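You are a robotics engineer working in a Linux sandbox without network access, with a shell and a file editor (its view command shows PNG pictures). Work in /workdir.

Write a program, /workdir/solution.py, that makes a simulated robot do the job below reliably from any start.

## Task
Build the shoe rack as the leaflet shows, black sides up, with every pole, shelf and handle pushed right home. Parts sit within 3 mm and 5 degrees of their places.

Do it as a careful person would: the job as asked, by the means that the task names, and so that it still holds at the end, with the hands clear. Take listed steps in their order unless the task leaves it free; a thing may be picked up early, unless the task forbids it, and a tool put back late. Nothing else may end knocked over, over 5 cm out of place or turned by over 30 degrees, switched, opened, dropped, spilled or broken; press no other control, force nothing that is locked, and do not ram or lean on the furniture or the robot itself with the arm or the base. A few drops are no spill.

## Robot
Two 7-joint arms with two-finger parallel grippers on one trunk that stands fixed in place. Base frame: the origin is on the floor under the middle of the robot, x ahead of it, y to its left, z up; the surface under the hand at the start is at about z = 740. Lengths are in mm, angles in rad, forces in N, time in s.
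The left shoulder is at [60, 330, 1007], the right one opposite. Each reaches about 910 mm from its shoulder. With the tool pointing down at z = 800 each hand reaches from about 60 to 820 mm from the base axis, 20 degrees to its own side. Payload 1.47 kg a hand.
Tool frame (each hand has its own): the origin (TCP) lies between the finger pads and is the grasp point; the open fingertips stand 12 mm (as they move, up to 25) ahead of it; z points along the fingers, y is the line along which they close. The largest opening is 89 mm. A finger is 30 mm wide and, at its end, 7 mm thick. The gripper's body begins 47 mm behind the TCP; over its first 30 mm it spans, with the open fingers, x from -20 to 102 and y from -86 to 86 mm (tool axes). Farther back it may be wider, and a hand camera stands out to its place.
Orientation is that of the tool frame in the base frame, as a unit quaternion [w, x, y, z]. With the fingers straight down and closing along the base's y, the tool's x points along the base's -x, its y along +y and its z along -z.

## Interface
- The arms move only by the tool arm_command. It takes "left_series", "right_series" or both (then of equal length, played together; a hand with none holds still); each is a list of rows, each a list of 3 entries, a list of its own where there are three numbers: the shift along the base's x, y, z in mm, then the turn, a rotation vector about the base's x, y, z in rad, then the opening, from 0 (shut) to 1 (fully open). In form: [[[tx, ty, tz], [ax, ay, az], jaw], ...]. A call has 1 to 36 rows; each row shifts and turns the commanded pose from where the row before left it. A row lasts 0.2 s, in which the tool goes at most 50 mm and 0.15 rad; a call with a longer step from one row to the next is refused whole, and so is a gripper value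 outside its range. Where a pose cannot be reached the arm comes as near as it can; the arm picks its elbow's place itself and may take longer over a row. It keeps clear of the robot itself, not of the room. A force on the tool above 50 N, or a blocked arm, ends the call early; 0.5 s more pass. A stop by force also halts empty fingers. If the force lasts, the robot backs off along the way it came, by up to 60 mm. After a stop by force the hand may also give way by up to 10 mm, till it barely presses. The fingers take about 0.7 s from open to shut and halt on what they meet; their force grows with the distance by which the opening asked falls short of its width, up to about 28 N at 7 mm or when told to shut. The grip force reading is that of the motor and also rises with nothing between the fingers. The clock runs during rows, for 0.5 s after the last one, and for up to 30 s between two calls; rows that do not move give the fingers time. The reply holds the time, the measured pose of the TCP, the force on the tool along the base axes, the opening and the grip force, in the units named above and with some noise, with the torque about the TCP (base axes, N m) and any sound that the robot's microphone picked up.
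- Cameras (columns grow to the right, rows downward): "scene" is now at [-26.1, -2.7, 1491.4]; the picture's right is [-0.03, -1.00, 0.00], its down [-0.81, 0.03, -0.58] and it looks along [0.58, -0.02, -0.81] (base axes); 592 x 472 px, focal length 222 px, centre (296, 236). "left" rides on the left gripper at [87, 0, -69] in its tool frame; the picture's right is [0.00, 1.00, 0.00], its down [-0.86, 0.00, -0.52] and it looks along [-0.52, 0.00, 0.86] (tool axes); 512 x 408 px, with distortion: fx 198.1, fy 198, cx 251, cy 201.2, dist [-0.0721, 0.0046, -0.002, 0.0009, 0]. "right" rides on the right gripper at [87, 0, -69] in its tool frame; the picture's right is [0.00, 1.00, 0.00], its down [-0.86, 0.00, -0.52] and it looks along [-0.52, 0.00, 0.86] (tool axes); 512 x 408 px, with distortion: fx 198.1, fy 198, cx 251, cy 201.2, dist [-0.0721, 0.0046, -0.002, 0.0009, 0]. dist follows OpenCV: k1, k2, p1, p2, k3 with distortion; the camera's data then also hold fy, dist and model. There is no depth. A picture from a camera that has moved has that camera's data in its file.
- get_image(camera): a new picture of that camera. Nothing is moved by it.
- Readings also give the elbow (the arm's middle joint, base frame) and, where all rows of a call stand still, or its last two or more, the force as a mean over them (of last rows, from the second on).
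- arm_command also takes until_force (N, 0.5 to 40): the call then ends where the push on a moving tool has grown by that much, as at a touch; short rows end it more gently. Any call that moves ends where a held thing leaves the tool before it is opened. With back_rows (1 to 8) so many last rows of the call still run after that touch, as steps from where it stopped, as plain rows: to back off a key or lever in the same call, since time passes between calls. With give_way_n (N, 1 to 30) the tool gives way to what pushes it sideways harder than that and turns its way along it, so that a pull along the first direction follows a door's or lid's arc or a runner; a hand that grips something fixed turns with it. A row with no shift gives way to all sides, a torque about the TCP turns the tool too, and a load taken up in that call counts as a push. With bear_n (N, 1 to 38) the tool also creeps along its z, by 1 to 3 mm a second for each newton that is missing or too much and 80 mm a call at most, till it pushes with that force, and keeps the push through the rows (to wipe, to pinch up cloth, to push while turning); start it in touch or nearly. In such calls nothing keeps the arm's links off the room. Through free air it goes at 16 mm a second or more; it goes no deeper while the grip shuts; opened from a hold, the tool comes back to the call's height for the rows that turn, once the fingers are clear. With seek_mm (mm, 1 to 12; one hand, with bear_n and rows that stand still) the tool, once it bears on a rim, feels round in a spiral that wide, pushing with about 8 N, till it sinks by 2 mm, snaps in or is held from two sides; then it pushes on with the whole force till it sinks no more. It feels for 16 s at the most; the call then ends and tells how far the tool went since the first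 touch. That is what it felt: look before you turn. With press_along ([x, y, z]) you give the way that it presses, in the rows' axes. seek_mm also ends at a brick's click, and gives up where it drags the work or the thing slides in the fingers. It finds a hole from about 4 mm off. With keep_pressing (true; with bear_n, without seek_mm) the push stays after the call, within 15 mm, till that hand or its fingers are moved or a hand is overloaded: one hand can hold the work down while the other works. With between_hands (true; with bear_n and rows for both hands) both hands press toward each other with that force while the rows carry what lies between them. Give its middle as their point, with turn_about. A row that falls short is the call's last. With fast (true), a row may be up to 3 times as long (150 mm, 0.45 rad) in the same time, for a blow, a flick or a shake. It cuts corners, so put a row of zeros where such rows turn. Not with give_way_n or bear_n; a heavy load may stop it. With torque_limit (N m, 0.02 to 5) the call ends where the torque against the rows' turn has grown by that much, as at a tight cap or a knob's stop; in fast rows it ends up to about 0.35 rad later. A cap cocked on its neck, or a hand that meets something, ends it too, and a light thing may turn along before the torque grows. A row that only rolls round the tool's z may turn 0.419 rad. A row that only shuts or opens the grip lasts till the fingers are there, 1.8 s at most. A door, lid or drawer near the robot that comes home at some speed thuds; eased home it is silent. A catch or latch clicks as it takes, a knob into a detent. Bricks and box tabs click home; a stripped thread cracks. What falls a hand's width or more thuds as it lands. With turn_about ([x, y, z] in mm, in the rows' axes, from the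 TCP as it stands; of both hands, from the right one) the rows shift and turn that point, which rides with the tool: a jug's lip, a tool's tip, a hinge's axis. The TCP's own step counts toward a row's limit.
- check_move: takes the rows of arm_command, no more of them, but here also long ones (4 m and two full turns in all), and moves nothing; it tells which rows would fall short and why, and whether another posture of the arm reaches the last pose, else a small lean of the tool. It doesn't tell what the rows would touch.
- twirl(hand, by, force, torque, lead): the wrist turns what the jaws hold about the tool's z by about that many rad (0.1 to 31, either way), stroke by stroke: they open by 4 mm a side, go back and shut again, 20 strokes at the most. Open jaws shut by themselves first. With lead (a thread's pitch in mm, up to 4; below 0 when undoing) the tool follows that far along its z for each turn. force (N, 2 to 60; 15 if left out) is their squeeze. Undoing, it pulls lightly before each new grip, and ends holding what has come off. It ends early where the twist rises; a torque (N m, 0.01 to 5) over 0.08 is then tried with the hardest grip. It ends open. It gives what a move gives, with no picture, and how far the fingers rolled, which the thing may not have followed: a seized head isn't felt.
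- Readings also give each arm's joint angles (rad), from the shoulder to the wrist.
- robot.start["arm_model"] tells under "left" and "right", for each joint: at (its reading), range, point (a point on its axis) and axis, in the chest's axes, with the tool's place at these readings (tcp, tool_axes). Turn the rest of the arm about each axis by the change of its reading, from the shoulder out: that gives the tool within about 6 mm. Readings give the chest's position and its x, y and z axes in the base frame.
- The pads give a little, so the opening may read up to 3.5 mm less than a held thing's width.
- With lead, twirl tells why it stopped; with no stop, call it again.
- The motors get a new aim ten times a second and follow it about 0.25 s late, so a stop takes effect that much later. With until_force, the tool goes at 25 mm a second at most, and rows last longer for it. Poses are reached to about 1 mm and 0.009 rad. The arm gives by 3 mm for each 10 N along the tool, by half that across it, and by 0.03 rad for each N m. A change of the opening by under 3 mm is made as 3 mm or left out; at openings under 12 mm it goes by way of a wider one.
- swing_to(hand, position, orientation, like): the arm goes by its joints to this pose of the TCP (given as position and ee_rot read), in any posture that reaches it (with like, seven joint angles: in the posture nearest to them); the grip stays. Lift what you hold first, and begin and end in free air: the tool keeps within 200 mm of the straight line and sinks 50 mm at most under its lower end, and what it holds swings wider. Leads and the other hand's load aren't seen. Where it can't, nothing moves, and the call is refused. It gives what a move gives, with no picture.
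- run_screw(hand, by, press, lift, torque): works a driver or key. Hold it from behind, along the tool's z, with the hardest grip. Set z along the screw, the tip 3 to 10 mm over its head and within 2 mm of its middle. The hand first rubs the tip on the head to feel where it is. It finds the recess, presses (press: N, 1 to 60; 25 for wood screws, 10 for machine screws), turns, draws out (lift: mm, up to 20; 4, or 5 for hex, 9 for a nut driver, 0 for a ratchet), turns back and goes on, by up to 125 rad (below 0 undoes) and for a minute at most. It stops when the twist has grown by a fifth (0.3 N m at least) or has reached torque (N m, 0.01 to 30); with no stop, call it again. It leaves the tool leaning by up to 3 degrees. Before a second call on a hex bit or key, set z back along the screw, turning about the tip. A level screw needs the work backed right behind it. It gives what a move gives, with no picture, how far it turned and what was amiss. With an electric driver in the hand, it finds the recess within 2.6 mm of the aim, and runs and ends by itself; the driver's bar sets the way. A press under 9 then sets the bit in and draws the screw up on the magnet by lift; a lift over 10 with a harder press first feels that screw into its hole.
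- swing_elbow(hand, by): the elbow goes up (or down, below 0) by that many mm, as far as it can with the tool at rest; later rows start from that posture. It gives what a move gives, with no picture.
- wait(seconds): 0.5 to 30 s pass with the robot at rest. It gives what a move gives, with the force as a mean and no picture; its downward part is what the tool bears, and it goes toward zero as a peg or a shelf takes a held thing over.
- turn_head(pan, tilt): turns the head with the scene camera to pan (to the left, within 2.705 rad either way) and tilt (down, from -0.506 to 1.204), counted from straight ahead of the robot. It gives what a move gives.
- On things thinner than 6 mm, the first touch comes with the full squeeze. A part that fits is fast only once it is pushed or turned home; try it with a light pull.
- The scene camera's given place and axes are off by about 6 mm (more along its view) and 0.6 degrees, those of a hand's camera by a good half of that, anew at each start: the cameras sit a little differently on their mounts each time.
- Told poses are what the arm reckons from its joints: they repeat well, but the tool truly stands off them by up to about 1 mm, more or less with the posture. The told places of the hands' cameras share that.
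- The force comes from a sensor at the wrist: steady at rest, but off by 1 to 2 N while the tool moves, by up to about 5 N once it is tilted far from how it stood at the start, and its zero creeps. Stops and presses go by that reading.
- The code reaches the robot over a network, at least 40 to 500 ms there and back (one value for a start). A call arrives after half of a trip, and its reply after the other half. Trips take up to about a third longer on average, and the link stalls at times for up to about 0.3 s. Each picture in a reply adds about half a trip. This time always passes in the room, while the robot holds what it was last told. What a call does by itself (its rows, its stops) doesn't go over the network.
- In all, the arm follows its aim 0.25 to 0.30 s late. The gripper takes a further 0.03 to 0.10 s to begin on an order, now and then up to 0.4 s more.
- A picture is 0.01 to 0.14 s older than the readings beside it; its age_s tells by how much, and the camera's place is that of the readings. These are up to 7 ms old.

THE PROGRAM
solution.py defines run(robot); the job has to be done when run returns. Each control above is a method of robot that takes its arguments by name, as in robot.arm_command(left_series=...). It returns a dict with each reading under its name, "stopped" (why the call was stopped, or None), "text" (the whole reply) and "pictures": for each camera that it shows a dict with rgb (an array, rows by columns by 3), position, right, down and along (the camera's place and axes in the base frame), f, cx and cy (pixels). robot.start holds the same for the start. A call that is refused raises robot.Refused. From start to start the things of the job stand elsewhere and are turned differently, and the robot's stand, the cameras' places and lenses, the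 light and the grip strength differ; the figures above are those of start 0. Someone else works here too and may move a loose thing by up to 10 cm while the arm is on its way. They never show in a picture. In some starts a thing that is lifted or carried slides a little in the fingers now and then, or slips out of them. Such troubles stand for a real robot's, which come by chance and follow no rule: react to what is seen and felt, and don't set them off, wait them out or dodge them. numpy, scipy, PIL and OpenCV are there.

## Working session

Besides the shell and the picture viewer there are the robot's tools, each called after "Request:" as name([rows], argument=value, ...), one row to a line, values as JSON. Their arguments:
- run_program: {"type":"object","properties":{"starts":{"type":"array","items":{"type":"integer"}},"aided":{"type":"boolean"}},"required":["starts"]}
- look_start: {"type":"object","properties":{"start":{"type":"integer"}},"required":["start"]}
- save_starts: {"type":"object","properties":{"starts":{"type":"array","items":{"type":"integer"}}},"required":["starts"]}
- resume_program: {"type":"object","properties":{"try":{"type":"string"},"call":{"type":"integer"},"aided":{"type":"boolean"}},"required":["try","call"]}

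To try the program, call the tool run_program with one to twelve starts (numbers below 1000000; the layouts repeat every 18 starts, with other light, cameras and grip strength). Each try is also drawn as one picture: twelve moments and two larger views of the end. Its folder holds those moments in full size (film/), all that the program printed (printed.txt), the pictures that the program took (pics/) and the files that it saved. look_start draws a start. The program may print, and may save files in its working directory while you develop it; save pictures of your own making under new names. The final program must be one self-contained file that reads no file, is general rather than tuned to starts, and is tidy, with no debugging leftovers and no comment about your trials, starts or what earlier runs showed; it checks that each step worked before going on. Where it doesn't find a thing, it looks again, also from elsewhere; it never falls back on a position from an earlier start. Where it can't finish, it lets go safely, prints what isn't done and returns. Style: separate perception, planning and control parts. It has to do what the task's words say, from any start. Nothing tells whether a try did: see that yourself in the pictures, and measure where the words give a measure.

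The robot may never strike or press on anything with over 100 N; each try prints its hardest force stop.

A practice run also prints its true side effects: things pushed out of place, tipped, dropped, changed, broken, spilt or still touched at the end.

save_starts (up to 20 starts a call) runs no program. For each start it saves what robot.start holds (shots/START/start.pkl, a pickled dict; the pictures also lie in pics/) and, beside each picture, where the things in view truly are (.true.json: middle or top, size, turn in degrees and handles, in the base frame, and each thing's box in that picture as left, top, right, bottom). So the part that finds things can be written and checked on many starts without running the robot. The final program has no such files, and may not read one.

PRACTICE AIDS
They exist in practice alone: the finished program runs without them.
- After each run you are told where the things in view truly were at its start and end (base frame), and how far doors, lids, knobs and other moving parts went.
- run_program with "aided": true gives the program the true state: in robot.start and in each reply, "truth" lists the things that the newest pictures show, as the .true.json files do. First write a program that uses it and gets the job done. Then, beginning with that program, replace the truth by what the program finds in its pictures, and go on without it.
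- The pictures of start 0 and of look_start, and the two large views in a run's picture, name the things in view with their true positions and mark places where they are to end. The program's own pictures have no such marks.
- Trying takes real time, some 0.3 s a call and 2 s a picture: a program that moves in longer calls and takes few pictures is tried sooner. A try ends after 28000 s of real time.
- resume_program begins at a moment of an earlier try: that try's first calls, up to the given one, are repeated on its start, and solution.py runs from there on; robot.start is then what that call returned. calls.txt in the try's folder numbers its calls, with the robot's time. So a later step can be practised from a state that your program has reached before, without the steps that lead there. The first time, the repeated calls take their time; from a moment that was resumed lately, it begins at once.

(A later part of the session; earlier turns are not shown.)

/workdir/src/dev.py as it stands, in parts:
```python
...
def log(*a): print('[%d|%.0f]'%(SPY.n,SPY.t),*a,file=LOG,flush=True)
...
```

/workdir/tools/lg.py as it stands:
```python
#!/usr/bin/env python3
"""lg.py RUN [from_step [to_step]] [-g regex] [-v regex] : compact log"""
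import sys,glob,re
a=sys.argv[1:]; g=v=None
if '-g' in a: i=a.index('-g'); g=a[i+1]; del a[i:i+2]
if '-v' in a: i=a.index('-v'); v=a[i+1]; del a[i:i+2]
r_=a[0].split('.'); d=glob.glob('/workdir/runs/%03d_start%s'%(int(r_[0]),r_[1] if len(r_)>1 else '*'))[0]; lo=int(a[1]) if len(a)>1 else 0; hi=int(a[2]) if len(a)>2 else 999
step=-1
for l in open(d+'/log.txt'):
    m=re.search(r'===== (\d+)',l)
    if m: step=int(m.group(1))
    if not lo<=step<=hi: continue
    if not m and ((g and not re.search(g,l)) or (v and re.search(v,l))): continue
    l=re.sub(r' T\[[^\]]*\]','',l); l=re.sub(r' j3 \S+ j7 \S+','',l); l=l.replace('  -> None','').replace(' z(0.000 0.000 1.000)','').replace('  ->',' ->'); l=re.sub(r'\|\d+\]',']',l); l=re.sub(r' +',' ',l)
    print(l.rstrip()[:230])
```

Request:
run_program(starts=[121,122,123,124,125,126,127,128,129,130,131,132], aided=true)

```text
start 121: the program ran to its end; ended at 1280 s after 777 calls; force stops 0; side effects: none; picture: runs/069_start121/film.png
truly, at the start (base frame, mm): cloth shelf middle [510.0, -30.0, 763.0], turned -94.0 degrees; cloth shelf middle [441.0, 461.0, 763.0], turned 2.0 degrees; cloth shelf middle [454.0, -497.0, 763.0], turned 0.0 degrees; steel pole middle [676.0, 124.0, 825.0], turned -82.0 degrees; steel pole middle [686.0, 74.0, 825.0], turned -82.0 degrees; steel pole middle [690.0, 27.0, 825.0], turned -82.0 degrees; steel pole middle [696.0, -23.0, 825.0], turned -82.0 degrees; sleeved panel middle [487.0, 245.0, 812.0], turned -99.0 degrees; sleeved panel middle [612.0, -294.0, 812.0], turned -86.0 degrees; steel pole middle [703.0, -73.0, 825.0], turned -82.0 degrees; steel pole middle [712.0, -120.0, 825.0], turned -82.0 degrees; steel pole middle [721.0, -173.0, 825.0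], turned -82.0 degrees; steel pole middle [727.0, -221.0, 825.0], turned -82.0 degrees; sleeved panel middle [494.0, 294.0, 812.0], turned -99.0 degrees; sleeved panel middle [615.0, -344.0, 812.0], turned -86.0 degrees; rack handle middle [286.0, 122.0, 748.0], turned -9.0 degrees
truly, at the end (base frame, mm): cloth shelf middle [512.0, -30.0, 763.0], turned -93.0 degrees; cloth shelf middle [511.0, -30.0, 934.0], turned -93.0 degrees; cloth shelf middle [511.0, -30.0, 1105.0], turned 87.0 degrees; sleeved panel middle [523.0, 172.0, 846.0], turned -93.0 degrees; sleeved panel middle [500.0, -233.0, 846.0], turned -93.0 degrees; steel pole middle [398.0, -227.0, 1019.0], turned -129.0 degrees; sleeved panel middle [524.0, 172.0, 1017.0], turned -93.0 degrees; sleeved panel middle [500.0, -232.0, 1017.0], turned -93.0 degrees; rack handle middle [523.0, 172.0, 1152.0], turned 87.0 degrees; rack handle middle [500.0, -233.0, 1151.0], turned -93.0 degrees
NOT DONE []
calls 777 clock 1279.8 cpu 29

start 122: the program ran to its end; ended at 1125 s after 766 calls; force stops 0; side effects: none; picture: runs/069_start122/film.png
truly, at the start (base frame, mm): cloth shelf middle [488.0, 80.0, 763.0], turned -98.0 degrees; cloth shelf middle [475.0, 555.0, 763.0], turned 0.0 degrees; cloth shelf middle [456.0, -394.0, 763.0], turned 4.0 degrees; steel pole middle [705.0, 163.0, 825.0], turned -94.0 degrees; steel pole middle [704.0, 112.0, 825.0], turned -94.0 degrees; steel pole middle [698.0, 65.0, 825.0], turned -94.0 degrees; steel pole middle [694.0, 15.0, 825.0], turned -94.0 degrees; sleeved panel middle [465.0, 359.0, 812.0], turned -92.0 degrees; sleeved panel middle [484.0, -181.0, 812.0], turned -92.0 degrees; steel pole middle [690.0, -35.0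, 825.0], turned -94.0 degrees; steel pole middle [690.0, -83.0, 825.0], turned -94.0 degrees; steel pole middle [687.0, -137.0, 825.0], turned -94.0 degrees; steel pole middle [683.0, -185.0, 825.0], turned -94.0 degrees; sleeved panel middle [467.0, 409.0, 812.0], turned -92.0 degrees; sleeved panel middle [483.0, -231.0, 812.0], turned -92.0 degrees; rack handle middle [279.0, 196.0, 748.0], turned 0.0 degrees
truly, at the end (base frame, mm): cloth shelf middle [490.0, 80.0, 763.0], turned -97.0 degrees; cloth shelf middle [489.0, 80.0, 934.0], turned -97.0 degrees; cloth shelf middle [489.0, 80.0, 1105.0], turned 83.0 degrees; sleeved panel middle [516.0, 281.0, 846.0], turned -97.0 degrees; sleeved panel middle [465.0, -120.0, 846.0], turned -97.0 degrees; steel pole middle [362.0, -107.0, 1019.0], turned -124.0 degrees; sleeved panel middle [515.0, 282.0, 1017.0], turned -97.0 degrees; sleeved panel middle [463.0, -121.0, 1017.0], turned -97.0 degrees; rack handle middle [515.0, 281.0, 1152.0], turned 83.0 degrees; rack handle middle [463.0, -121.0, 1151.0], turned -97.0 degrees
NOT DONE []
calls 766 clock 1124.5 cpu 28

start 123: the program ran to its end; ended at 1133 s after 774 calls; force stops 0; side effects: none; picture: runs/069_start123/film.png
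truly, at the start (base frame, mm): cloth shelf middle [467.0, 98.0, 763.0], turned -91.0 degrees; cloth shelf middle [446.0, 572.0, 763.0], turned 1.0 degrees; cloth shelf middle [556.0, -379.0, 763.0], turned -1.0 degrees; steel pole middle [692.0, 140.0, 825.0], turned -94.0 degrees; steel pole middle [690.0, 90.0, 825.0], turned -94.0 degrees; steel pole middle [684.0, 43.0, 825.0], turned -94.0 degrees; steel pole middle [681.0, -8.0, 825.0], turned -94.0 degrees; sleeved panel middle [514.0, 358.0, 812.0], turned -88.0 degrees; sleeved panel middle [500.0, -185.0, 812.0], turned -90.0 degrees; steel pole middle [677.0, -58.0, 825.0], turned -94.0 degrees; steel pole middle [676.0, -106.0, 825.0], turned -94.0 degrees; steel pole middle [673.0, -160.0, 825.0], turned -95.0 degrees; steel pole middle [669.0, -208.0, 825.0], turned -94.0 degrees; sleeved panel middle [512.0, 408.0, 812.0], turned -88.0 degrees; sleeved panel middle [500.0, -235.0, 812.0], turned -90.0 degrees; rack handle middle [270.0, 186.0, 748.0], turned 1.0 degrees
truly, at the end (base frame, mm): cloth shelf middle [469.0, 96.0, 763.0], turned -90.0 degrees; cloth shelf middle [469.0, 96.0, 934.0], turned -90.0 degrees; cloth shelf middle [468.0, 96.0, 1105.0], turned 90.0 degrees; sleeved panel middle [471.0, 299.0, 846.0], turned -90.0 degrees; sleeved panel middle [468.0, -105.0, 846.0], turned -90.0 degrees; steel pole middle [365.0, -105.0, 1019.0], turned -124.0 degrees; sleeved panel middle [469.0, 299.0, 1017.0], turned -91.0 degrees; sleeved panel middle [467.0, -106.0, 1017.0], turned -91.0 degrees; rack handle middle [470.0, 299.0, 1152.0], turned 90.0 degrees; rack handle middle [467.0, -106.0, 1151.0], turned -90.0 degrees
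NOT DONE []
calls 774 clock 1133.3 cpu 29

start 124: the program ran to its end; ended at 1425 s after 812 calls; force stops 1, the hardest at 62 N; side effects: none; picture: runs/069_start124/film.png
truly, at the start (base frame, mm): cloth shelf middle [480.0, -20.0, 763.0], turned -90.0 degrees; cloth shelf middle [481.0, 435.0, 763.0], turned 1.0 degrees; cloth shelf middle [529.0, -478.0, 763.0], turned 0.0 degrees; steel pole middle [666.0, 167.0, 825.0], turned -87.0 degrees; steel pole middle [671.0, 117.0, 825.0], turned -87.0 degrees; steel pole middle [670.0, 70.0, 825.0], turned -87.0 degrees; steel pole middle [673.0, 19.0, 825.0], turned -87.0 degrees; sleeved panel middle [504.0, 231.0, 812.0], turned -87.0 degrees; sleeved panel middle [492.0, -270.0, 812.0], turned -89.0 degrees; steel pole middle [675.0, -31.0, 825.0], turned -87.0 degrees; steel pole middle [680.0, -79.0, 825.0], turned -87.0 degrees; steel pole middle [683.0, -133.0, 825.0], turned -88.0 degrees; steel pole middle [685.0, -181.0, 825.0], turned -87.0 degrees; sleeved panel middle [502.0, 281.0, 812.0], turned -87.0 degrees; sleeved panel middle [493.0, -320.0, 812.0], turned -89.0 degrees; rack handle middle [307.0, 171.0, 748.0], turned 3.0 degrees
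truly, at the end (base frame, mm): cloth shelf middle [575.0, -21.0, 763.0], turned -82.0 degrees; cloth shelf middle [575.0, -21.0, 934.0], turned -82.0 degrees; cloth shelf middle [575.0, -21.0, 1105.0], turned 98.0 degrees; sleeved panel middle [549.0, 180.0, 846.0], turned -82.0 degrees; sleeved panel middle [603.0, -222.0, 846.0], turned -82.0 degrees; sleeved panel middle [548.0, 179.0, 1017.0], turned -82.0 degrees; sleeved panel middle [603.0, -222.0, 1017.0], turned -82.0 degrees; rack handle middle [548.0, 179.0, 1152.0], turned 98.0 degrees; rack handle middle [602.0, -222.0, 1151.0], turned -82.0 degrees
(step 16 call 502) shelf 3: the part slipped out of the right hand
(step 18 call 695) right handle: the right arm was stopped on its way: stopped in row 5 (right hand): the force on the tool passed its limit at 62 N (the readings are from after the stop); the commanded pose is now the measured one
NOT DONE []
calls 812 clock 1425.2 cpu 57

start 125: the program ran to its end; ended at 1255 s after 789 calls; force stops 0; side effects: none; picture: runs/069_start125/film.png
truly, at the start (base frame, mm): cloth shelf middle [530.0, -120.0, 763.0], turned -90.0 degrees; cloth shelf middle [529.0, 360.0, 763.0], turned 1.0 degrees; cloth shelf middle [632.0, -586.0, 763.0], turned -1.0 degrees; steel pole middle [686.0, 28.0, 825.0], turned -79.0 degrees; steel pole middle [699.0, -21.0, 825.0], turned -79.0 degrees; steel pole middle [705.0, -68.0, 825.0], turned -79.0 degrees; steel pole middle [715.0, -118.0, 825.0], turned -79.0 degrees; sleeved panel middle [569.0, 153.0, 812.0], turned -94.0 degrees; sleeved panel middle [624.0, -386.0, 812.0], turned -92.0 degrees; steel pole middle [725.0, -167.0, 825.0], turned -79.0 degrees; steel pole middle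 [737.0, -214.0, 825.0], turned -79.0 degrees; steel pole middle [749.0, -266.0, 825.0], turned -79.0 degrees; steel pole middle [758.0, -313.0, 825.0], turned -79.0 degrees; sleeved panel middle [572.0, 203.0, 812.0], turned -94.0 degrees; sleeved panel middle [622.0, -436.0, 812.0], turned -92.0 degrees; rack handle middle [337.0, 23.0, 748.0], turned 9.0 degrees
truly, at the end (base frame, mm): cloth shelf middle [533.0, -157.0, 763.0], turned -94.0 degrees; cloth shelf middle [533.0, -157.0, 934.0], turned -94.0 degrees; cloth shelf middle [532.0, -157.0, 1105.0], turned 86.0 degrees; sleeved panel middle [547.0, 43.0, 846.0], turned -94.0 degrees; sleeved panel middle [517.0, -360.0, 846.0], turned -94.0 degrees; steel pole middle [416.0, -351.0, 1019.0], turned -73.0 degrees; sleeved panel middle [548.0, 45.0, 1017.0], turned -94.0 degrees; sleeved panel middle [517.0, -360.0, 1017.0], turned -94.0 degrees; rack handle middle [547.0, 45.0, 1152.0], turned 86.0 degrees; rack handle middle [517.0, -359.0, 1151.0], turned -94.0 degrees
(step 15 call 483) left panel on shelf 2: the part slipped out of the left hand
NOT DONE []
calls 789 clock 1254.7 cpu 36

start 126: the program ran to its end; ended at 1185 s after 772 calls; force stops 0; side effects: none; picture: runs/069_start126/film.png
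truly, at the start (base frame, mm): cloth shelf middle [461.0, -37.0, 763.0], turned -90.0 degrees; cloth shelf middle [470.0, 460.0, 763.0], turned 1.0 degrees; cloth shelf middle [473.0, -503.0, 763.0], turned -1.0 degrees; steel pole middle [667.0, 102.0, 825.0], turned -86.0 degrees; steel pole middle [674.0, 52.0, 825.0], turned -86.0 degrees; steel pole middle [675.0, 5.0, 825.0], turned -86.0 degrees; steel pole middle [679.0, -46.0, 825.0], turned -86.0 degrees; sleeved panel middle [525.0, 258.0, 812.0], turned -88.0 degrees; sleeved panel middle [470.0, -299.0, 812.0], turned -90.0 degrees; steel pole middle [683.0, -96.0, 825.0], turned -86.0 degrees; steel pole middle [689.0, -144.0, 825.0], turned -86.0 degrees; steel pole middle [694.0, -197.0, 825.0], turned -86.0 degrees; steel pole middle [698.0, -245.0, 825.0], turned -86.0 degrees; sleeved panel middle [524.0, 308.0, 812.0], turned -88.0 degrees; sleeved panel middle [470.0, -349.0, 812.0], turned -90.0 degrees; rack handle middle [279.0, 130.0, 748.0], turned -1.0 degrees
truly, at the end (base frame, mm): cloth shelf middle [462.0, -37.0, 763.0], turned -90.0 degrees; cloth shelf middle [462.0, -37.0, 934.0], turned -90.0 degrees; cloth shelf middle [461.0, -37.0, 1105.0], turned 90.0 degrees; sleeved panel middle [463.0, 165.0, 846.0], turned -90.0 degrees; sleeved panel middle [461.0, -240.0, 846.0], turned -90.0 degrees; sleeved panel middle [462.0, 165.0, 1017.0], turned -91.0 degrees; sleeved panel middle [460.0, -239.0, 1017.0], turned -90.0 degrees; rack handle middle [462.0, 165.0, 1152.0], turned 90.0 degrees; rack handle middle [460.0, -240.0, 1151.0], turned -90.0 degrees
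NOT DONE []
calls 772 clock 1184.8 cpu 29

start 127: the program ran to its end; ended at 1386 s after 776 calls; force stops 0; side effects: none; picture: runs/069_start127/film.png
truly, at the start (base frame, mm): cloth shelf middle [529.0, -8.0, 763.0], turned -88.0 degrees; cloth shelf middle [494.0, 447.0, 763.0], turned 0.0 degrees; cloth shelf middle [534.0, -512.0, 763.0], turned 0.0 degrees; steel pole middle [695.0, 181.0, 825.0], turned -92.0 degrees; steel pole middle [696.0, 131.0, 825.0], turned -92.0 degrees; steel pole middle [692.0, 83.0, 825.0], turned -92.0 degrees; steel pole middle [690.0, 33.0, 825.0], turned -92.0 degrees; sleeved panel middle [543.0, 250.0, 812.0], turned -90.0 degrees; sleeved panel middle [654.0, -283.0, 812.0], turned -83.0 degrees; steel pole middle [689.0, -17.0, 825.0], turned -92.0 degrees; steel pole middle [690.0, -65.0, 825.0], turned -92.0 degrees; steel pole middle [689.0, -119.0, 825.0], turned -92.0 degrees; steel pole middle [687.0, -167.0, 825.0], turned -92.0 degrees; sleeved panel middle [543.0, 300.0, 812.0], turned -90.0 degrees; sleeved panel middle [660.0, -333.0, 812.0], turned -83.0 degrees; rack handle middle [346.0, 129.0, 748.0], turned 3.0 degrees
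truly, at the end (base frame, mm): cloth shelf middle [530.0, -8.0, 763.0], turned -89.0 degrees; cloth shelf middle [530.0, -8.0, 934.0], turned -89.0 degrees; cloth shelf middle [530.0, -8.0, 1105.0], turned 91.0 degrees; sleeved panel middle [526.0, 194.0, 846.0], turned -89.0 degrees; sleeved panel middle [536.0, -211.0, 846.0], turned -88.0 degrees; steel pole middle [434.0, -213.0, 1019.0], turned -79.0 degrees; sleeved panel middle [525.0, 193.0, 1017.0], turned -89.0 degrees; sleeved panel middle [536.0, -210.0, 1017.0], turned -89.0 degrees; rack handle middle [525.0, 194.0, 1152.0], turned 91.0 degrees; rack handle middle [535.0, -211.0, 1151.0], turned -89.0 degrees
NOT DONE []
calls 776 clock 1386.0 cpu 29

start 128: the program ran to its end; ended at 1116 s after 755 calls; force stops 0; side effects: none; picture: runs/069_start128/film.png
truly, at the start (base frame, mm): cloth shelf middle [501.0, -74.0, 763.0], turned -92.0 degrees; cloth shelf middle [471.0, 409.0, 763.0], turned 0.0 degrees; cloth shelf middle [472.0, -548.0, 763.0], turned 3.0 degrees; steel pole middle [663.0, 73.0, 825.0], turned -91.0 degrees; steel pole middle [665.0, 22.0, 825.0], turned -91.0 degrees; steel pole middle [662.0, -25.0, 825.0], turned -91.0 degrees; steel pole middle [661.0, -76.0, 825.0], turned -91.0 degrees; sleeved panel middle [476.0, 186.0, 812.0], turned -94.0 degrees; sleeved panel middle [494.0, -333.0, 812.0], turned -92.0 degrees; steel pole middle [660.0, -126.0, 825.0], turned -91.0 degrees; steel pole middle [662.0, -174.0, 825.0], turned -91.0 degrees; steel pole middle [663.0, -228.0, 825.0], turned -91.0 degrees; steel pole middle [662.0, -276.0, 825.0], turned -91.0 degrees; sleeved panel middle [480.0, 236.0, 812.0], turned -94.0 degrees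; sleeved panel middle [492.0, -383.0, 812.0], turned -92.0 degrees; rack handle middle [293.0, 71.0, 748.0], turned 0.0 degrees
truly, at the end (base frame, mm): cloth shelf middle [502.0, -72.0, 763.0], turned -91.0 degrees; cloth shelf middle [502.0, -72.0, 934.0], turned -92.0 degrees; cloth shelf middle [501.0, -73.0, 1105.0], turned 88.0 degrees; sleeved panel middle [508.0, 130.0, 846.0], turned -91.0 degrees; sleeved panel middle [498.0, -275.0, 846.0], turned -92.0 degrees; sleeved panel middle [508.0, 131.0, 1017.0], turned -92.0 degrees; sleeved panel middle [496.0, -275.0, 1017.0], turned -91.0 degrees; rack handle middle [507.0, 130.0, 1152.0], turned 88.0 degrees; rack handle middle [496.0, -275.0, 1151.0], turned -92.0 degrees
NOT DONE []
calls 755 clock 1115.6 cpu 28

start 129: the program ran to its end; ended at 1147 s after 765 calls; force stops 0; side effects: none; picture: runs/069_start129/film.png
truly, at the start (base frame, mm): cloth shelf middle [482.0, 37.0, 763.0], turned -92.0 degrees; cloth shelf middle [468.0, 514.0, 763.0], turned 1.0 degrees; cloth shelf middle [504.0, -453.0, 763.0], turned -1.0 degrees; steel pole middle [689.0, 180.0, 825.0], turned -94.0 degrees; steel pole middle [688.0, 130.0, 825.0], turned -94.0 degrees; steel pole middle [682.0, 83.0, 825.0], turned -94.0 degrees; steel pole middle [679.0, 32.0, 825.0], turned -94.0 degrees; sleeved panel middle [549.0, 298.0, 812.0], turned -92.0 degrees; sleeved panel middle [533.0, -240.0, 812.0], turned -88.0 degrees; steel pole middle [675.0, -18.0, 825.0], turned -94.0 degrees; steel pole middle [675.0, -66.0, 825.0], turned -94.0 degrees; steel pole middle [672.0, -120.0, 825.0], turned -94.0 degrees; steel pole middle [669.0, -167.0, 825.0], turned -94.0 degrees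; sleeved panel middle [550.0, 348.0, 812.0], turned -92.0 degrees; sleeved panel middle [534.0, -290.0, 812.0], turned -88.0 degrees; rack handle middle [281.0, 183.0, 748.0], turned 6.0 degrees
truly, at the end (base frame, mm): cloth shelf middle [483.0, 35.0, 763.0], turned -92.0 degrees; cloth shelf middle [483.0, 35.0, 934.0], turned -92.0 degrees; cloth shelf middle [482.0, 35.0, 1105.0], turned 88.0 degrees; sleeved panel middle [490.0, 238.0, 846.0], turned -92.0 degrees; sleeved panel middle [477.0, -168.0, 846.0], turned -92.0 degrees; steel pole middle [374.0, -164.0, 1019.0], turned -115.0 degrees; sleeved panel middle [490.0, 238.0, 1017.0], turned -92.0 degrees; sleeved panel middle [476.0, -167.0, 1017.0], turned -92.0 degrees; rack handle middle [489.0, 238.0, 1152.0], turned 88.0 degrees; rack handle middle [475.0, -167.0, 1151.0], turned -92.0 degrees
NOT DONE []
calls 765 clock 1146.9 cpu 30

start 130: the program ran to its end; ended at 1106 s after 780 calls; force stops 0; side effects: none; picture: runs/069_start130/film.png
truly, at the start (base frame, mm): cloth shelf middle [484.0, -45.0, 763.0], turned -90.0 degrees; cloth shelf middle [479.0, 466.0, 763.0], turned 1.0 degrees; cloth shelf middle [490.0, -511.0, 763.0], turned 0.0 degrees; steel pole middle [683.0, 124.0, 825.0], turned -93.0 degrees; steel pole middle [683.0, 73.0, 825.0], turned -92.0 degrees; steel pole middle [678.0, 26.0, 825.0], turned -92.0 degrees; steel pole middle [676.0, -25.0, 825.0], turned -92.0 degrees; sleeved panel middle [494.0, 240.0, 812.0], turned -98.0 degrees; sleeved panel middle [458.0, -301.0, 812.0], turned -91.0 degrees; steel pole middle [674.0, -75.0, 825.0], turned -92.0 degrees; steel pole middle [675.0, -123.0, 825.0], turned -92.0 degrees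; steel pole middle [674.0, -177.0, 825.0], turned -93.0 degrees; steel pole middle [672.0, -225.0, 825.0], turned -92.0 degrees; sleeved panel middle [501.0, 290.0, 812.0], turned -98.0 degrees; sleeved panel middle [457.0, -351.0, 812.0], turned -91.0 degrees; rack handle middle [294.0, 97.0, 748.0], turned -4.0 degrees
truly, at the end (base frame, mm): cloth shelf middle [484.0, -44.0, 763.0], turned -89.0 degrees; cloth shelf middle [484.0, -44.0, 934.0], turned -89.0 degrees; cloth shelf middle [484.0, -44.0, 1105.0], turned 91.0 degrees; sleeved panel middle [483.0, 159.0, 846.0], turned -90.0 degrees; sleeved panel middle [487.0, -247.0, 846.0], turned -90.0 degrees; steel pole middle [385.0, -247.0, 1019.0], turned -124.0 degrees; sleeved panel middle [482.0, 157.0, 1017.0], turned -90.0 degrees; sleeved panel middle [486.0, -246.0, 1017.0], turned -89.0 degrees; rack handle middle [482.0, 158.0, 1152.0], turned 91.0 degrees; rack handle middle [486.0, -247.0, 1151.0], turned -89.0 degrees
NOT DONE []
calls 780 clock 1106.3 cpu 29

start 131: the program ran to its end; ended at 1158 s after 778 calls; force stops 0; side effects: none; picture: runs/069_start131/film.png
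truly, at the start (base frame, mm): cloth shelf middle [486.0, -18.0, 763.0], turned -89.0 degrees; cloth shelf middle [475.0, 455.0, 763.0], turned 0.0 degrees; cloth shelf middle [662.0, -508.0, 763.0], turned -179.0 degrees; steel pole middle [648.0, 176.0, 825.0], turned -90.0 degrees; steel pole middle [650.0, 125.0, 825.0], turned -90.0 degrees; steel pole middle [648.0, 78.0, 825.0], turned -90.0 degrees; steel pole middle [648.0, 27.0, 825.0], turned -90.0 degrees; sleeved panel middle [562.0, 248.0, 812.0], turned -97.0 degrees; sleeved panel middle [480.0, -287.0, 812.0], turned -85.0 degrees; steel pole middle [648.0, -23.0, 825.0], turned -90.0 degrees; steel pole middle [650.0, -71.0, 825.0], turned -90.0 degrees; steel pole middle [651.0, -125.0, 825.0], turned -90.0 degrees; steel pole middle [651.0, -173.0, 825.0], turned -90.0 degrees; sleeved panel middle [568.0, 298.0, 812.0], turned -97.0 degrees; sleeved panel middle [485.0, -336.0, 812.0], turned -85.0 degrees; rack handle middle [301.0, 123.0, 748.0], turned 3.0 degrees
truly, at the end (base frame, mm): cloth shelf middle [486.0, -21.0, 763.0], turned -89.0 degrees; cloth shelf middle [486.0, -21.0, 934.0], turned -89.0 degrees; cloth shelf middle [486.0, -21.0, 1105.0], turned -89.0 degrees; sleeved panel middle [484.0, 182.0, 846.0], turned -89.0 degrees; sleeved panel middle [489.0, -223.0, 846.0], turned -89.0 degrees; steel pole middle [386.0, -224.0, 1019.0], turned -92.0 degrees; sleeved panel middle [484.0, 182.0, 1017.0], turned -89.0 degrees; sleeved panel middle [488.0, -223.0, 1017.0], turned -89.0 degrees; rack handle middle [484.0, 181.0, 1152.0], turned 91.0 degrees; rack handle middle [488.0, -224.0, 1151.0], turned -89.0 degrees
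(step 15 call 481) left panel on shelf 2: the panel was not on its stand
NOT DONE []
calls 778 clock 1157.9 cpu 29

start 132: the program ran to its end; ended at 1178 s after 767 calls; force stops 0; side effects: none; picture: runs/069_start132/film.png
truly, at the start (base frame, mm): cloth shelf middle [480.0, -13.0, 763.0], turned -92.0 degrees; cloth shelf middle [468.0, 462.0, 763.0], turned -2.0 degrees; cloth shelf middle [446.0, -478.0, 763.0], turned 1.0 degrees; steel pole middle [699.0, 145.0, 825.0], turned -92.0 degrees; steel pole middle [700.0, 95.0, 825.0], turned -92.0 degrees; steel pole middle [697.0, 48.0, 825.0], turned -92.0 degrees; steel pole middle [695.0, -3.0, 825.0], turned -92.0 degrees; sleeved panel middle [519.0, 245.0, 812.0], turned -86.0 degrees; sleeved panel middle [505.0, -272.0, 812.0], turned -86.0 degrees; steel pole middle [694.0, -53.0, 825.0], turned -92.0 degrees; steel pole middle [695.0, -101.0, 825.0], turned -92.0 degrees; steel pole middle [695.0, -155.0, 825.0], turned -92.0 degrees; steel pole middle [693.0, -203.0, 825.0], turned -92.0 degrees; sleeved panel middle [516.0, 294.0, 812.0], turned -86.0 degrees; sleeved panel middle [509.0, -322.0, 812.0], turned -86.0 degrees; rack handle middle [297.0, 164.0, 748.0], turned 0.0 degrees
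truly, at the end (base frame, mm): cloth shelf middle [482.0, -15.0, 763.0], turned -91.0 degrees; cloth shelf middle [482.0, -14.0, 934.0], turned -91.0 degrees; cloth shelf middle [481.0, -14.0, 1105.0], turned 89.0 degrees; sleeved panel middle [485.0, 188.0, 846.0], turned -91.0 degrees; sleeved panel middle [478.0, -218.0, 846.0], turned -91.0 degrees; steel pole middle [377.0, -215.0, 1019.0], turned -138.0 degrees; sleeved panel middle [486.0, 188.0, 1017.0], turned -91.0 degrees; sleeved panel middle [479.0, -217.0, 1017.0], turned -91.0 degrees; rack handle middle [485.0, 188.0, 1152.0], turned 89.0 degrees; rack handle middle [478.0, -217.0, 1151.0], turned -91.0 degrees
NOT DONE []
calls 767 clock 1177.7 cpu 28
```

```bash
cd /workdir; cat > /tmp/lean.py <<'E'
import glob,re,numpy as np,sys,collections
D=collections.defaultdict(list)
for d in glob.glob('/workdir/runs/%03d_*'%int(sys.argv[1])):
    for l in open(d+'/log.txt'):
        if 'LEAN' in l:
            v=list(map(float,l.split('LEAN')[1].split())); D[(v[1],v[2],v[3])].append(v[4:])
for k in sorted(D):
    a=np.array(D[k]); print(k,len(a),'tilt',a[:,0].astype(int),'x %.1f±%.1f y %.1f±%.1f'%(a[:,1].mean(),a[:,1].std(),a[:,2].mean(),a[:,2].std()))
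E
python3 /tmp/lean.py 69; python3 tools/lg.py 69.124 16 18 -g 'EXC|track_rack|HELD|>>|route|find_handle|press_home|find_rack' | cut -c1-200
```

```text
(0.0, -1.0, -1.0) 12 tilt [1 2 1 0 1 1 1 1 1 1 1 1] x -0.7±1.0 y 0.0±0.7
(0.0, -1.0, 1.0) 12 tilt [2 1 2 1 1 2 1 0 1 0 1 1] x -1.2±1.0 y 0.1±1.0
(0.0, 1.0, -1.0) 12 tilt [4 4 1 4 3 3 3 4 4 4 4 3] x 3.6±0.8 y 0.9±1.2
(0.0, 1.0, 1.0) 12 tilt [0 0 1 0 1 0 1 0 0 0 1 1] x 0.1±1.0 y 0.2±0.7
(1.0, -1.0, -1.0) 12 tilt [4 4 2 4 2 5 5 1 5 2 6 4] x -4.1±1.6 y -1.6±1.3
(1.0, -1.0, 1.0) 12 tilt [2 1 2 2 1 2 0 2 2 2 1 1] x -1.2±0.8 y 0.3±0.7
(1.0, 1.0, -1.0) 12 tilt [0 0 1 0 1 0 1 1 0 1 1 0] x 1.8±0.8 y 0.0±1.3
(1.0, 1.0, 1.0) 12 tilt [3 3 3 3 4 4 3 4 3 4 3 2] x -2.5±0.6 y 0.6±0.8
[483] ===== 16 shelf 3
[483] route [(403, 182, 1317)] gap 51 stretch 560
[485] route [(400, -223, 1317)] gap 155 stretch 553
[490] find_rack_end -> (<483.8 -21.7 911.0 y0.71>, 0.905)
[490] track_rack -> 3.979
[490] route [(300, -462, 1180)] gap 154 stretch 553
[492] route [(342, -463, 890)] gap 83 stretch 464
[496] route [(313, -479, 808)] gap 41 stretch 244
[502] >> heard: thud
[502] >> stopped in row 14 (right hand): the held thing left the tool; the commanded pose is now the measured one
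[502] EXC Slip('the part slipped out of the right hand')
[502] ===== 16 shelf 3
[502] route [(403, 185, 1317)] gap 198 stretch 560
[504] route [(405, -221, 1317)] gap 125 stretch 556
[510] find_rack_end -> (<483.1 -21.4 911.0 y0.72>, 0.917)
[510] track_rack -> 0.796
[510] route [(300, -461, 1180)] gap 153 stretch 556
[512] route [(326, -459, 890)] gap 83 stretch 464
[516] route [(308, -485, 808)] gap 41 stretch 229
[524] HELD shelf truth-belief [ 0.9 -0.5 1.1] tilt 6 yaw 0.0
[524] find_rack_end -> (<482.7 -24.9 911.0 y-0.14>, 0.981)
[524] track_rack -> 3.552
[526] HELD shelf truth-belief [-0.6 0.1 1.1] tilt 6 yaw 90.0
[528] HELD shelf truth-belief [0.5 1.6 0.8] tilt 0 yaw 90.0
[530] HELD shelf truth-belief [-0.1 1.6 -0.4] tilt 0 yaw 90.0
[536] HELD shelf truth-belief [0.2 0.7 0.9] tilt 0 yaw 90.0
[543] route [(495, 176, 1162)] gap 60 stretch 560
[555] press_home -> 0.599
[555] route [(498, -223, 1162)] gap 60 stretch 554
[567] press_home -> 0.848
[567] route [(495, 176, 1162)] gap 60 stretch 537
[577] press_home -> 0.715
[577] route [(498, -223, 1162)] gap 60 stretch 530
[588] press_home -> 0.042
[588] ===== 17 left handle
[588] route [(498, -223, 1220), (300, -463, 1220), (300, -463, 1180)] gap 9 stretch 574
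[590] route [(495, 176, 1220), (300, 417, 1220), (300, 417, 1180)] gap 9 stretch 581
[592] route [(290, 129, 892)] gap 28 stretch 457
[594] >> left hand out of reach, approached as far as the arm can: row 1
[596] >> left hand out of reach, approached as far as the arm can: row 1
[597] find_handle -> <283.9 169.5 748.5 y2.17>
[597] route [(333, 179, 801)] gap -15 stretch 267
[604] route [(263, 268, 1057)] gap -13 stretch 291
[605] route [(404, -222, 1317)] gap 133 stretch 555
[609] HELD handle truth-belief [1.1 1.2 0.8] tilt 92 yaw 5.0
[609] find_rack_end -> (<485.3 -12.3 1082.0 y-1.49>, 0.918)
[609] track_rack -> 10.931
[610] route [(492, -212, 1162)] gap 60 stretch 555
[615] route [(408, 268, 1228)] gap 55 stretch 443
[619] HELD handle truth-belief [ 0.1 -0.1 -0.3] tilt 98 yaw -162.0
[619] route [(408, 268, 1228), (415, 114, 1228), (415, 114, 1223)] gap 32 stretch 466
[621] >> left hand out of reach, approached as far as the arm can: row 1
[623] HELD handle truth-belief [ 0.4 -0.8 -0. ] tilt 46 yaw 88.0
[623] route [(415, 114, 1263), (499, 211, 1263), (499, 211, 1219)] gap 24 stretch 475
[647] route [(503, 184, 1233)] gap 50 stretch 594
[650] >> left hand out of reach, approached as far as the arm can: row 1
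[660] press_home -> -0.098
[660] route [(564, 184, 1235)] gap 80 stretch 594
[670] press_home -> 0.317
[670] route [(438, 186, 1233)] gap 80 stretch 591
[678] press_home -> -0.175
[678] ===== 18 right handle
[678] route [(438, 186, 1273), (300, 426, 1273), (300, 426, 1180)] gap 18 stretch 592
[681] route [(492, -212, 1220), (300, -454, 1220), (300, -454, 1180)] gap 9 stretch 573
[684] route [(300, -454, 1180), (290, -157, 1180), (290, -157, 892)] gap 27 stretch 463
[687] >> right hand out of reach, approached as far as the arm can: row 1
[688] find_handle
[688] route [(262, -157, 999)] gap 27 stretch 313
[690] find_handle -> <401.9 -144.3 748.5 y-93.77>
[690] route [(391, -196, 801)] gap -47 stretch 313
[693] >> right hand out of reach, approached as far as the arm can: row 1
[694] >> right hand out of reach, approached as far as the arm can: row 1
[695] >> stopped in row 5 (right hand): the force on the tool passed its limit at 62 N (the readings are from after the stop); the commanded pose is now the measured one
[695] EXC Mishap('the right arm was stopped on its way: stopped in row 5 (right hand): the force on the tool passed its limit at 62 N (the readings are from after the stop); the commanded pose is now 
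[695] ===== 18 right handle
[695] route [(300, -454, 1180)] gap -43 stretch 463
[698] >> right hand out of reach, approached as far as the arm can: row 1
[702] >> right hand out of reach, approached as far as the arm can: row 1
[703] route [(269, -439, 1360), (215, -250, 1360), (393, -158, 892)] gap -59 stretch 638
[707] >> the right wrist leant on something, up to 10 N
[708] >> right hand out of reach, approached as far as the arm can: row 1
[708] >> the right wrist leant on something, up to 5 N
[709] >> right hand out of reach, approached as far as the arm can: row 1
[710] find_handle
[710] route [(395, -130, 999)] gap -61 stretch 492
[712] >> right hand out of reach, approached as far as the arm can: row 1
[713] >> right hand out of reach, approached as far as the arm can: row 1
[714] find_handle -> <244.8 -97.6 748.5 y0.21>
[714] route [(354, -154, 1239), (297, -105, 1239), (297, -105, 801)] gap -54 stretch 617
[716] >> right hand out of reach, approached as far as the arm can: row 1
[718] >> right hand out of reach, approached as far as the arm can: row 1
[726] route [(253, -299, 1057)] gap 17 stretch 312
[727] route [(410, 313, 1317)] gap 145 stretch 552
[730] HELD handle truth-belief [323.6 471.6 114.2] tilt 0 yaw 98.0
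[730] find_rack_end -> (<575.5 -23.0 1082.0 y7.44>, 0.977)
[730] track_rack -> 92.408
[731] route [(557, 176, 1235)] gap 132 stretch 589
[737] route [(527, -310, 1228)] gap 64 stretch 498
[741] HELD handle truth-belief [ 16.6 516.8 -57.5] tilt 0 yaw 98.0
[741] route [(527, -310, 1228), (520, -152, 1228), (520, -152, 1225)] gap 35 stretch 564
[744] HELD handle truth-belief [ 37.1 340.7 -43.4] tilt 0 yaw 98.0
[744] route [(520, -152, 1265), (614, -240, 1265), (614, -240, 1220)] gap 24 stretch 589
[770] route [(608, -220, 1236)] gap 55 stretch 594
[783] press_home -> -0.266
[783] route [(668, -212, 1236)] gap 81 stretch 593
[796] press_home -> -0.285
[796] route [(549, -229, 1234)] gap 81 stretch 595
[807] press_home -> -0.324
[807] route [(557, 176, 1275), (300, 419, 1275), (300, 419, 1180)] gap 19 stretch 598
[809] route [(549, -229, 1274), (300, -461, 1274), (300, -461, 1180)] gap 19 stretch 606
[812] >> right hand out of reach, approached as far as the arm can: row 1
```

View /workdir/runs/069_start124/film.png

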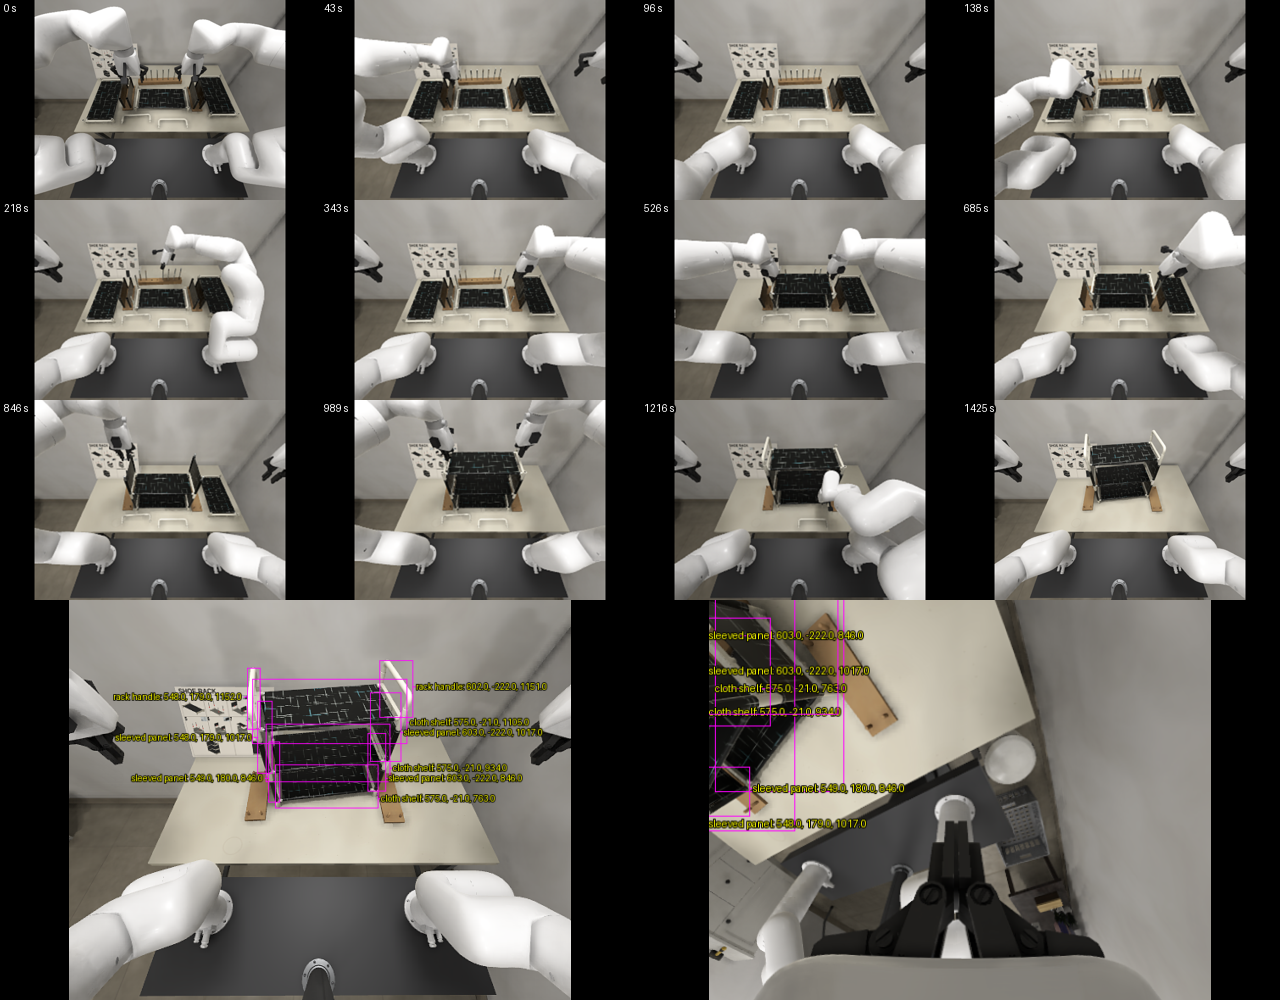

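```bash
cd /workdir; python3 /tmp/lean.py 68; grep -h LEAN runs/068*/log.txt | awk '$3==0{print $4,$5,$6,"tilt",$7,$8,$9}' | sort | tr '\n' ';'; echo; python3 tools/lg.py 69.131 3 13 -g 'HELD pole|LEAN|touch|best_stance|align' | cut -c1-150 | head -90
```

```text
(0.0, -1.0, -1.0) 7 tilt [ 2 21  2  2 20 20  2] x -10.1±14.1 y 0.8±1.0
(0.0, -1.0, 1.0) 12 tilt [ 1  1 98  3 21 20  0  2  2 18  2  3] x -15.8±30.4 y -0.4±1.7
(0.0, 1.0, -1.0) 4 tilt [1 3 6 7] x 5.5±2.4 y 1.3±0.8
(0.0, 1.0, 1.0) 8 tilt [ 2  4  1 21  2  2  2  2] x -1.3±9.4 y 0.6±1.2
(1.0, -1.0, -1.0) 3 tilt [3 6 0] x -1.0±5.1 y 0.3±1.1
(1.0, -1.0, 1.0) 3 tilt [2 4 4] x -2.6±4.1 y -1.3±0.5
(1.0, 1.0, -1.0) 2 tilt [3 2] x 3.0±0.1 y 0.7±0.5
(1.0, 1.0, 1.0) 3 tilt [2 3 1] x 3.1±2.7 y 1.0±0.2
0 -1 -1 tilt 2 1.7 1.5;0 -1 -1 tilt 2 1.9 2.0;0 -1 -1 tilt 2 2.4 0.8;0 -1 -1 tilt 2 2.6 1.5;0 -1 1 tilt 2 1.4 -1.1;0 -1 1 tilt 2 1.4 -1.9;0 -1 1 tilt 2 2.4 -2.2;0 1 1 tilt 1 2.3 0.5;0 1 1 tilt 2 1.4 -0.3;0 1 1 tilt 2 2.4 -0.8;1 -1 -1 tilt 3 4.1 1.8;1 -1 1 tilt 2 3.0 -2.0;1 1 1 tilt 1 -0.7 0.7;
[53] ===== 3 front left pole on shelf 1
[54] best_stance -> (-1.347, (0.262, 25))
[64] align left at <649.6 26.5 879.0 y-77.02 z(0.064 -0.254 -0.965)> F[ 0.2 -0.1 -0.2] o23.9 sw23
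[67] HELD pole truth-belief [-0.1 0.6 -0.5] tilt 0 yaw -90.0
[67] best_stance -> (-0.424, 0)
[71] HELD pole truth-belief [ 0.4 1. -0.1] tilt 1 yaw -37.0
[76] align left at <377.0 184.9 935.2 y-23.96 z(0.289 -0.115 -0.950)> F[ 0. -0.2 0.1] o9.9 sw-14
[77] touch -> True left at <377.0 184.6 911.6 y-23.96 z(0.289 -0.115 -0.950)> F[ 0.1 -0.1 0.7] o9.9 sw-12
[78] touch -> True left at <380.7 182.5 909.9 y-24.12 z(0.303 -0.121 -0.945)> F[ 0. -0.1 -0.6] o9.9 sw-12
[81] LEAN 0 0 -1 1 1 0.2 -0.3 70.0
[82] best_stance -> (-0.426, 0.087)
[83] align left at <380.5 184.7 974.2 y-24.15 z(0.079 -0.033 -0.996)> F[ 0.1 -0.1 0. ] o0.0 sw-11
[84] touch -> True left at <381.4 184.9 958.8 y-24.16 z(0.081 -0.034 -0.996)> F[ 0.1 -0.1 0.5] o0.0 sw-11
[92] ===== 4 rear left pole on shelf 1
[92] best_stance -> (-1.277, (0.262, 25))
[97] align left at <649.7 77.2 878.8 y-73.43 z(0.073 -0.247 -0.966)> F[ 0.1 -0.1 0.2] o23.9 sw9
[100] HELD pole truth-belief [0.5 1.9 0.2] tilt 1 yaw -90.0
[100] best_stance -> (-0.268, 0)
[103] HELD pole truth-belief [-1.1 0.9 -0.6] tilt 1 yaw -32.0
[104] align left at <584.3 184.7 934.9 y-15.92 z(0.262 -0.073 -0.962)> F[0.1 0.1 0.5] o9.9 sw1
[105] touch -> True left at <584.5 185.0 911.7 y-15.80 z(0.260 -0.072 -0.963)> F[0. 0. 0.8] o9.9 sw2
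[106] touch -> False left at <588.5 184.3 910.8 y-15.77 z(0.278 -0.083 -0.957)> F[-0.8 0.4 17.2] o9.9 sw2
[109] LEAN 0 0 1 1 1 0.3 0.9 71.0
[110] best_stance -> (-0.270, 0.087)
[111] align left at <583.6 184.9 972.8 y-15.17 z(0.089 -0.030 -0.996)> F[0. 0. 0.1] o0.0 sw2
[112] touch -> True left at <584.6 184.7 959.7 y-15.17 z(0.089 -0.030 -0.996)> F[0.1 0. 1. ] o0.0 sw2
[121] ===== 5 front right pole on shelf 1
[122] best_stance -> (1.353, (0.262, 25))
[132] align right at <650.2 -22.2 878.8 y77.67 z(0.058 0.248 -0.967)> F[ 0. 0. -0.4] o23.9 sw20
[135] HELD pole truth-belief [ 0.9 -2.1 0.2] tilt 0 yaw -90.0
[135] best_stance -> (0.312, 0)
[139] HELD pole truth-belief [-0.7 -1.6 0.2] tilt 1 yaw -149.0
[144] align right at <381.1 -221.9 935.1 y18.34 z(0.279 0.083 -0.957)> F[-0.2 -0.1 -0.5] o9.9 sw-13
[145] touch -> True right at <381.8 -221.8 911.3 y18.34 z(0.279 0.083 -0.957)> F[-0.1 0. 0. ] o9.9 sw-11
[146] touch -> False right at <385.1 -220.4 908.8 y18.50 z(0.294 0.088 -0.952)> F[-0.5 -0.1 17.5] o9.9 sw-11
[149] LEAN 0 0 -1 -1 1 -1.9 -0.0 68.0
[150] best_stance -> (0.322, 0.087)
[152] align right at <385.1 -221.2 973.1 y18.55 z(0.083 0.026 -0.996)> F[-0.3 0. -0.3] o0.0 sw-11
[153] touch -> True right at <385.2 -221.0 957.8 y18.55 z(0.083 0.026 -0.996)> F[-0.2 0.2 0.2] o0.0 sw-10
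[160] ===== 6 rear right pole on shelf 1
[160] best_stance -> (1.286, (0.262, 25))
[169] align right at <648.9 -71.2 879.0 y73.73 z(0.070 0.253 -0.965)> F[-0.3 0. -0.1] o23.9 sw9
[172] HELD pole truth-belief [-0.5 0.9 -0.1] tilt 2 yaw -90.0
[172] best_stance -> (0.207, 0)
[175] HELD pole truth-belief [ 0.5 0.2 -0.2] tilt 2 yaw -152.0
[177] align right at <586.7 -219.2 935.2 y11.92 z(0.272 0.060 -0.960)> F[ 0. 0.1 -0.8] o9.9 sw1
[178] touch -> True right at <587.4 -220.1 911.9 y11.92 z(0.272 0.060 -0.960)> F[-0.1 0. 0. ] o9.9 sw1
[179] touch -> False right at <591.1 -219.0 911.1 y11.96 z(0.290 0.062 -0.955)> F[ 0. 0.1 16.2] o9.9 sw1
[182] LEAN 0 0 1 -1 3 2.5 0.2 71.0
[183] best_stance -> (0.206, 0.087)
[185] align right at <587.4 -219.6 973.2 y11.92 z(0.086 0.027 -0.996)> F[-0.4 0.1 -0.4] o0.0 sw2
[186] touch -> True right at <588.4 -219.4 959.3 y11.92 z(0.086 0.027 -0.996)> F[0.1 0. 0.6] o0.0 sw2
[196] ===== 7 right panel on shelf 1
[202] align right at <479.7 -286.8 875.0 y5.17 z(0.086 0.006 -0.996)> F[-0.3 0.5 0.1] o23.9 sw-1
[209] align right at <486.6 -219.7 1068.7 y0.46 z(0.090 0.000 -0.996)> F[-0.3 0.3 -0.7] o1.6 sw-3
[211] touch -> True right at <487.0 -219.4 908.8 y0.46 z(0.092 0.000 -0.996)> F[-0.4 0.4 0.3] o1.6 sw-1
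[213] ===== 8 left panel on shelf 1
[220] align left at <561.3 247.8 874.8 y-6.79 z(0.088 -0.003 -0.996)> F[0.2 0. 0.3] o23.9 sw1
[226] align left at <483.0 183.7 1068.2 y0.67 z(0.090 0.007 -0.996)> F[0.2 0. 0.2] o1.6 sw-3
[228] touch -> True left at <484.0 183.3 908.4 y0.67 z(0.090 0.007 -0.996)> F[ 0.5 -0.3 0.6] o1.6 sw-1
[230] ===== 9 shelf 2
[230] best_stance -> (0.312, 0.349)
[233] best_stance -> (-0.393, 0.349)
[250] align left at <263.4 454.8 809.1 y89.90 z(0.208 -0.003 -0.978)> F[0.4 0. 0.5] o22.8 sw26
[251] touch -> True left at <268.9 455.0 785.3 y89.90 z(0.208 -0.003 -0.978)> F[0.4 0.1 0.5] o22.8 sw20
[263] align left at <484.2 189.1 977.3 y0.32 z(-0.003 -0.195 -0.981)> F[ 0.5 0.3 -0.6] o14.0 sw6
[264] touch -> True left at <484.2 188.8 967.6 y0.36 z(0.005 -0.187 -0.982)> F[ 0.5 0. -0.5] o14.0 sw6
[266] touch -> False left at <485.6 188.5 966.6 y0.46 z(0.001 -0.193 -0.981)> F[0.5 0.2 8. ] o14.0 sw6
[272] best_stance -> (0.252, 0.087)
[276] align right at <501.4 -216.0 990.6 y14.60 z(0.078 0.022 -0.997)> F[0. 0.5 0.2] o0.0 sw-1
[277] touch -> True right at <501.5 -215.7 980.2 y14.72 z(0.076 0.020 -0.997)> F[-0.2 0.3 0.3] o0.0 sw-1
[286] best_stance -> (-0.327, 0.087)
[287] align left at <496.5 182.5 991.4 y-18.90 z(0.084 -0.032 -0.996)> F[0.6 0. 0.6] o0.0 sw5
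[288] touch -> True left at <496.5 182.4 981.1 y-18.65 z(0.084 -0.032 -0.996)> F[ 0.5 -0.1 1.5] o0.0 sw5
[297] best_stance -> (0.252, 0.087)
[299] align right at <500.3 -216.6 991.1 y14.49 z(0.087 0.025 -0.996)> F[0.1 0. 0. ] o0.0 sw-1
[300] touch -> True right at <501.0 -216.3 972.0 y14.48 z(0.085 0.025 -0.996)> F[0. 0.3 0.5] o0.0 sw-1
[308] best_stance -> (-0.327, 0.087)
[309] align left at <496.6 181.5 991.2 y-18.91 z(0.082 -0.028 -0.996)> F[0.5 0.3 0.7] o0.0 sw5
[310] touch -> True left at <496.9 181.3 970.4 y-18.89 z(0.080 -0.028 -0.996)> F[0.7 0.2 1.2] o0.0 sw4
[317] ===== 10 front left pole on shelf 2
[319] best_stance -> (-0.330, (0.000, 8))
[327] align left at <649.5 125.6 896.8 y-18.89 z(0.002 -0.002 -1.000)> F[0.4 0. 0.7] o23.9 sw-18
[330] HELD pole truth-belief [2. 0.5 0.3] tilt 1 yaw -90.0
[330] best_stance -> (-0.422, 0)
[333] HELD pole truth-belief [ 1.8 -0.5 -0.3] tilt 0 yaw -95.0
[337] align left at <376.5 183.3 1123.2 y-24.13 z(0.047 -0.020 -0.999)> F[0.6 0.3 0.7] o9.9 sw19
[338] touch -> True left at <377.2 183.2 1100.1 y-24.13 z(0.047 -0.020 -0.999)> F[0.6 0.3 0.9] o9.9 sw19
[339] touch -> True left at <377.1 182.1 1098.3 y-24.26 z(0.051 -0.027 -0.998)> F[ 0.5 0.5 -0.4] o9.9 sw19
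[342] LEAN 0 1 -1 1 1 -2.4 0.0 70.0
```

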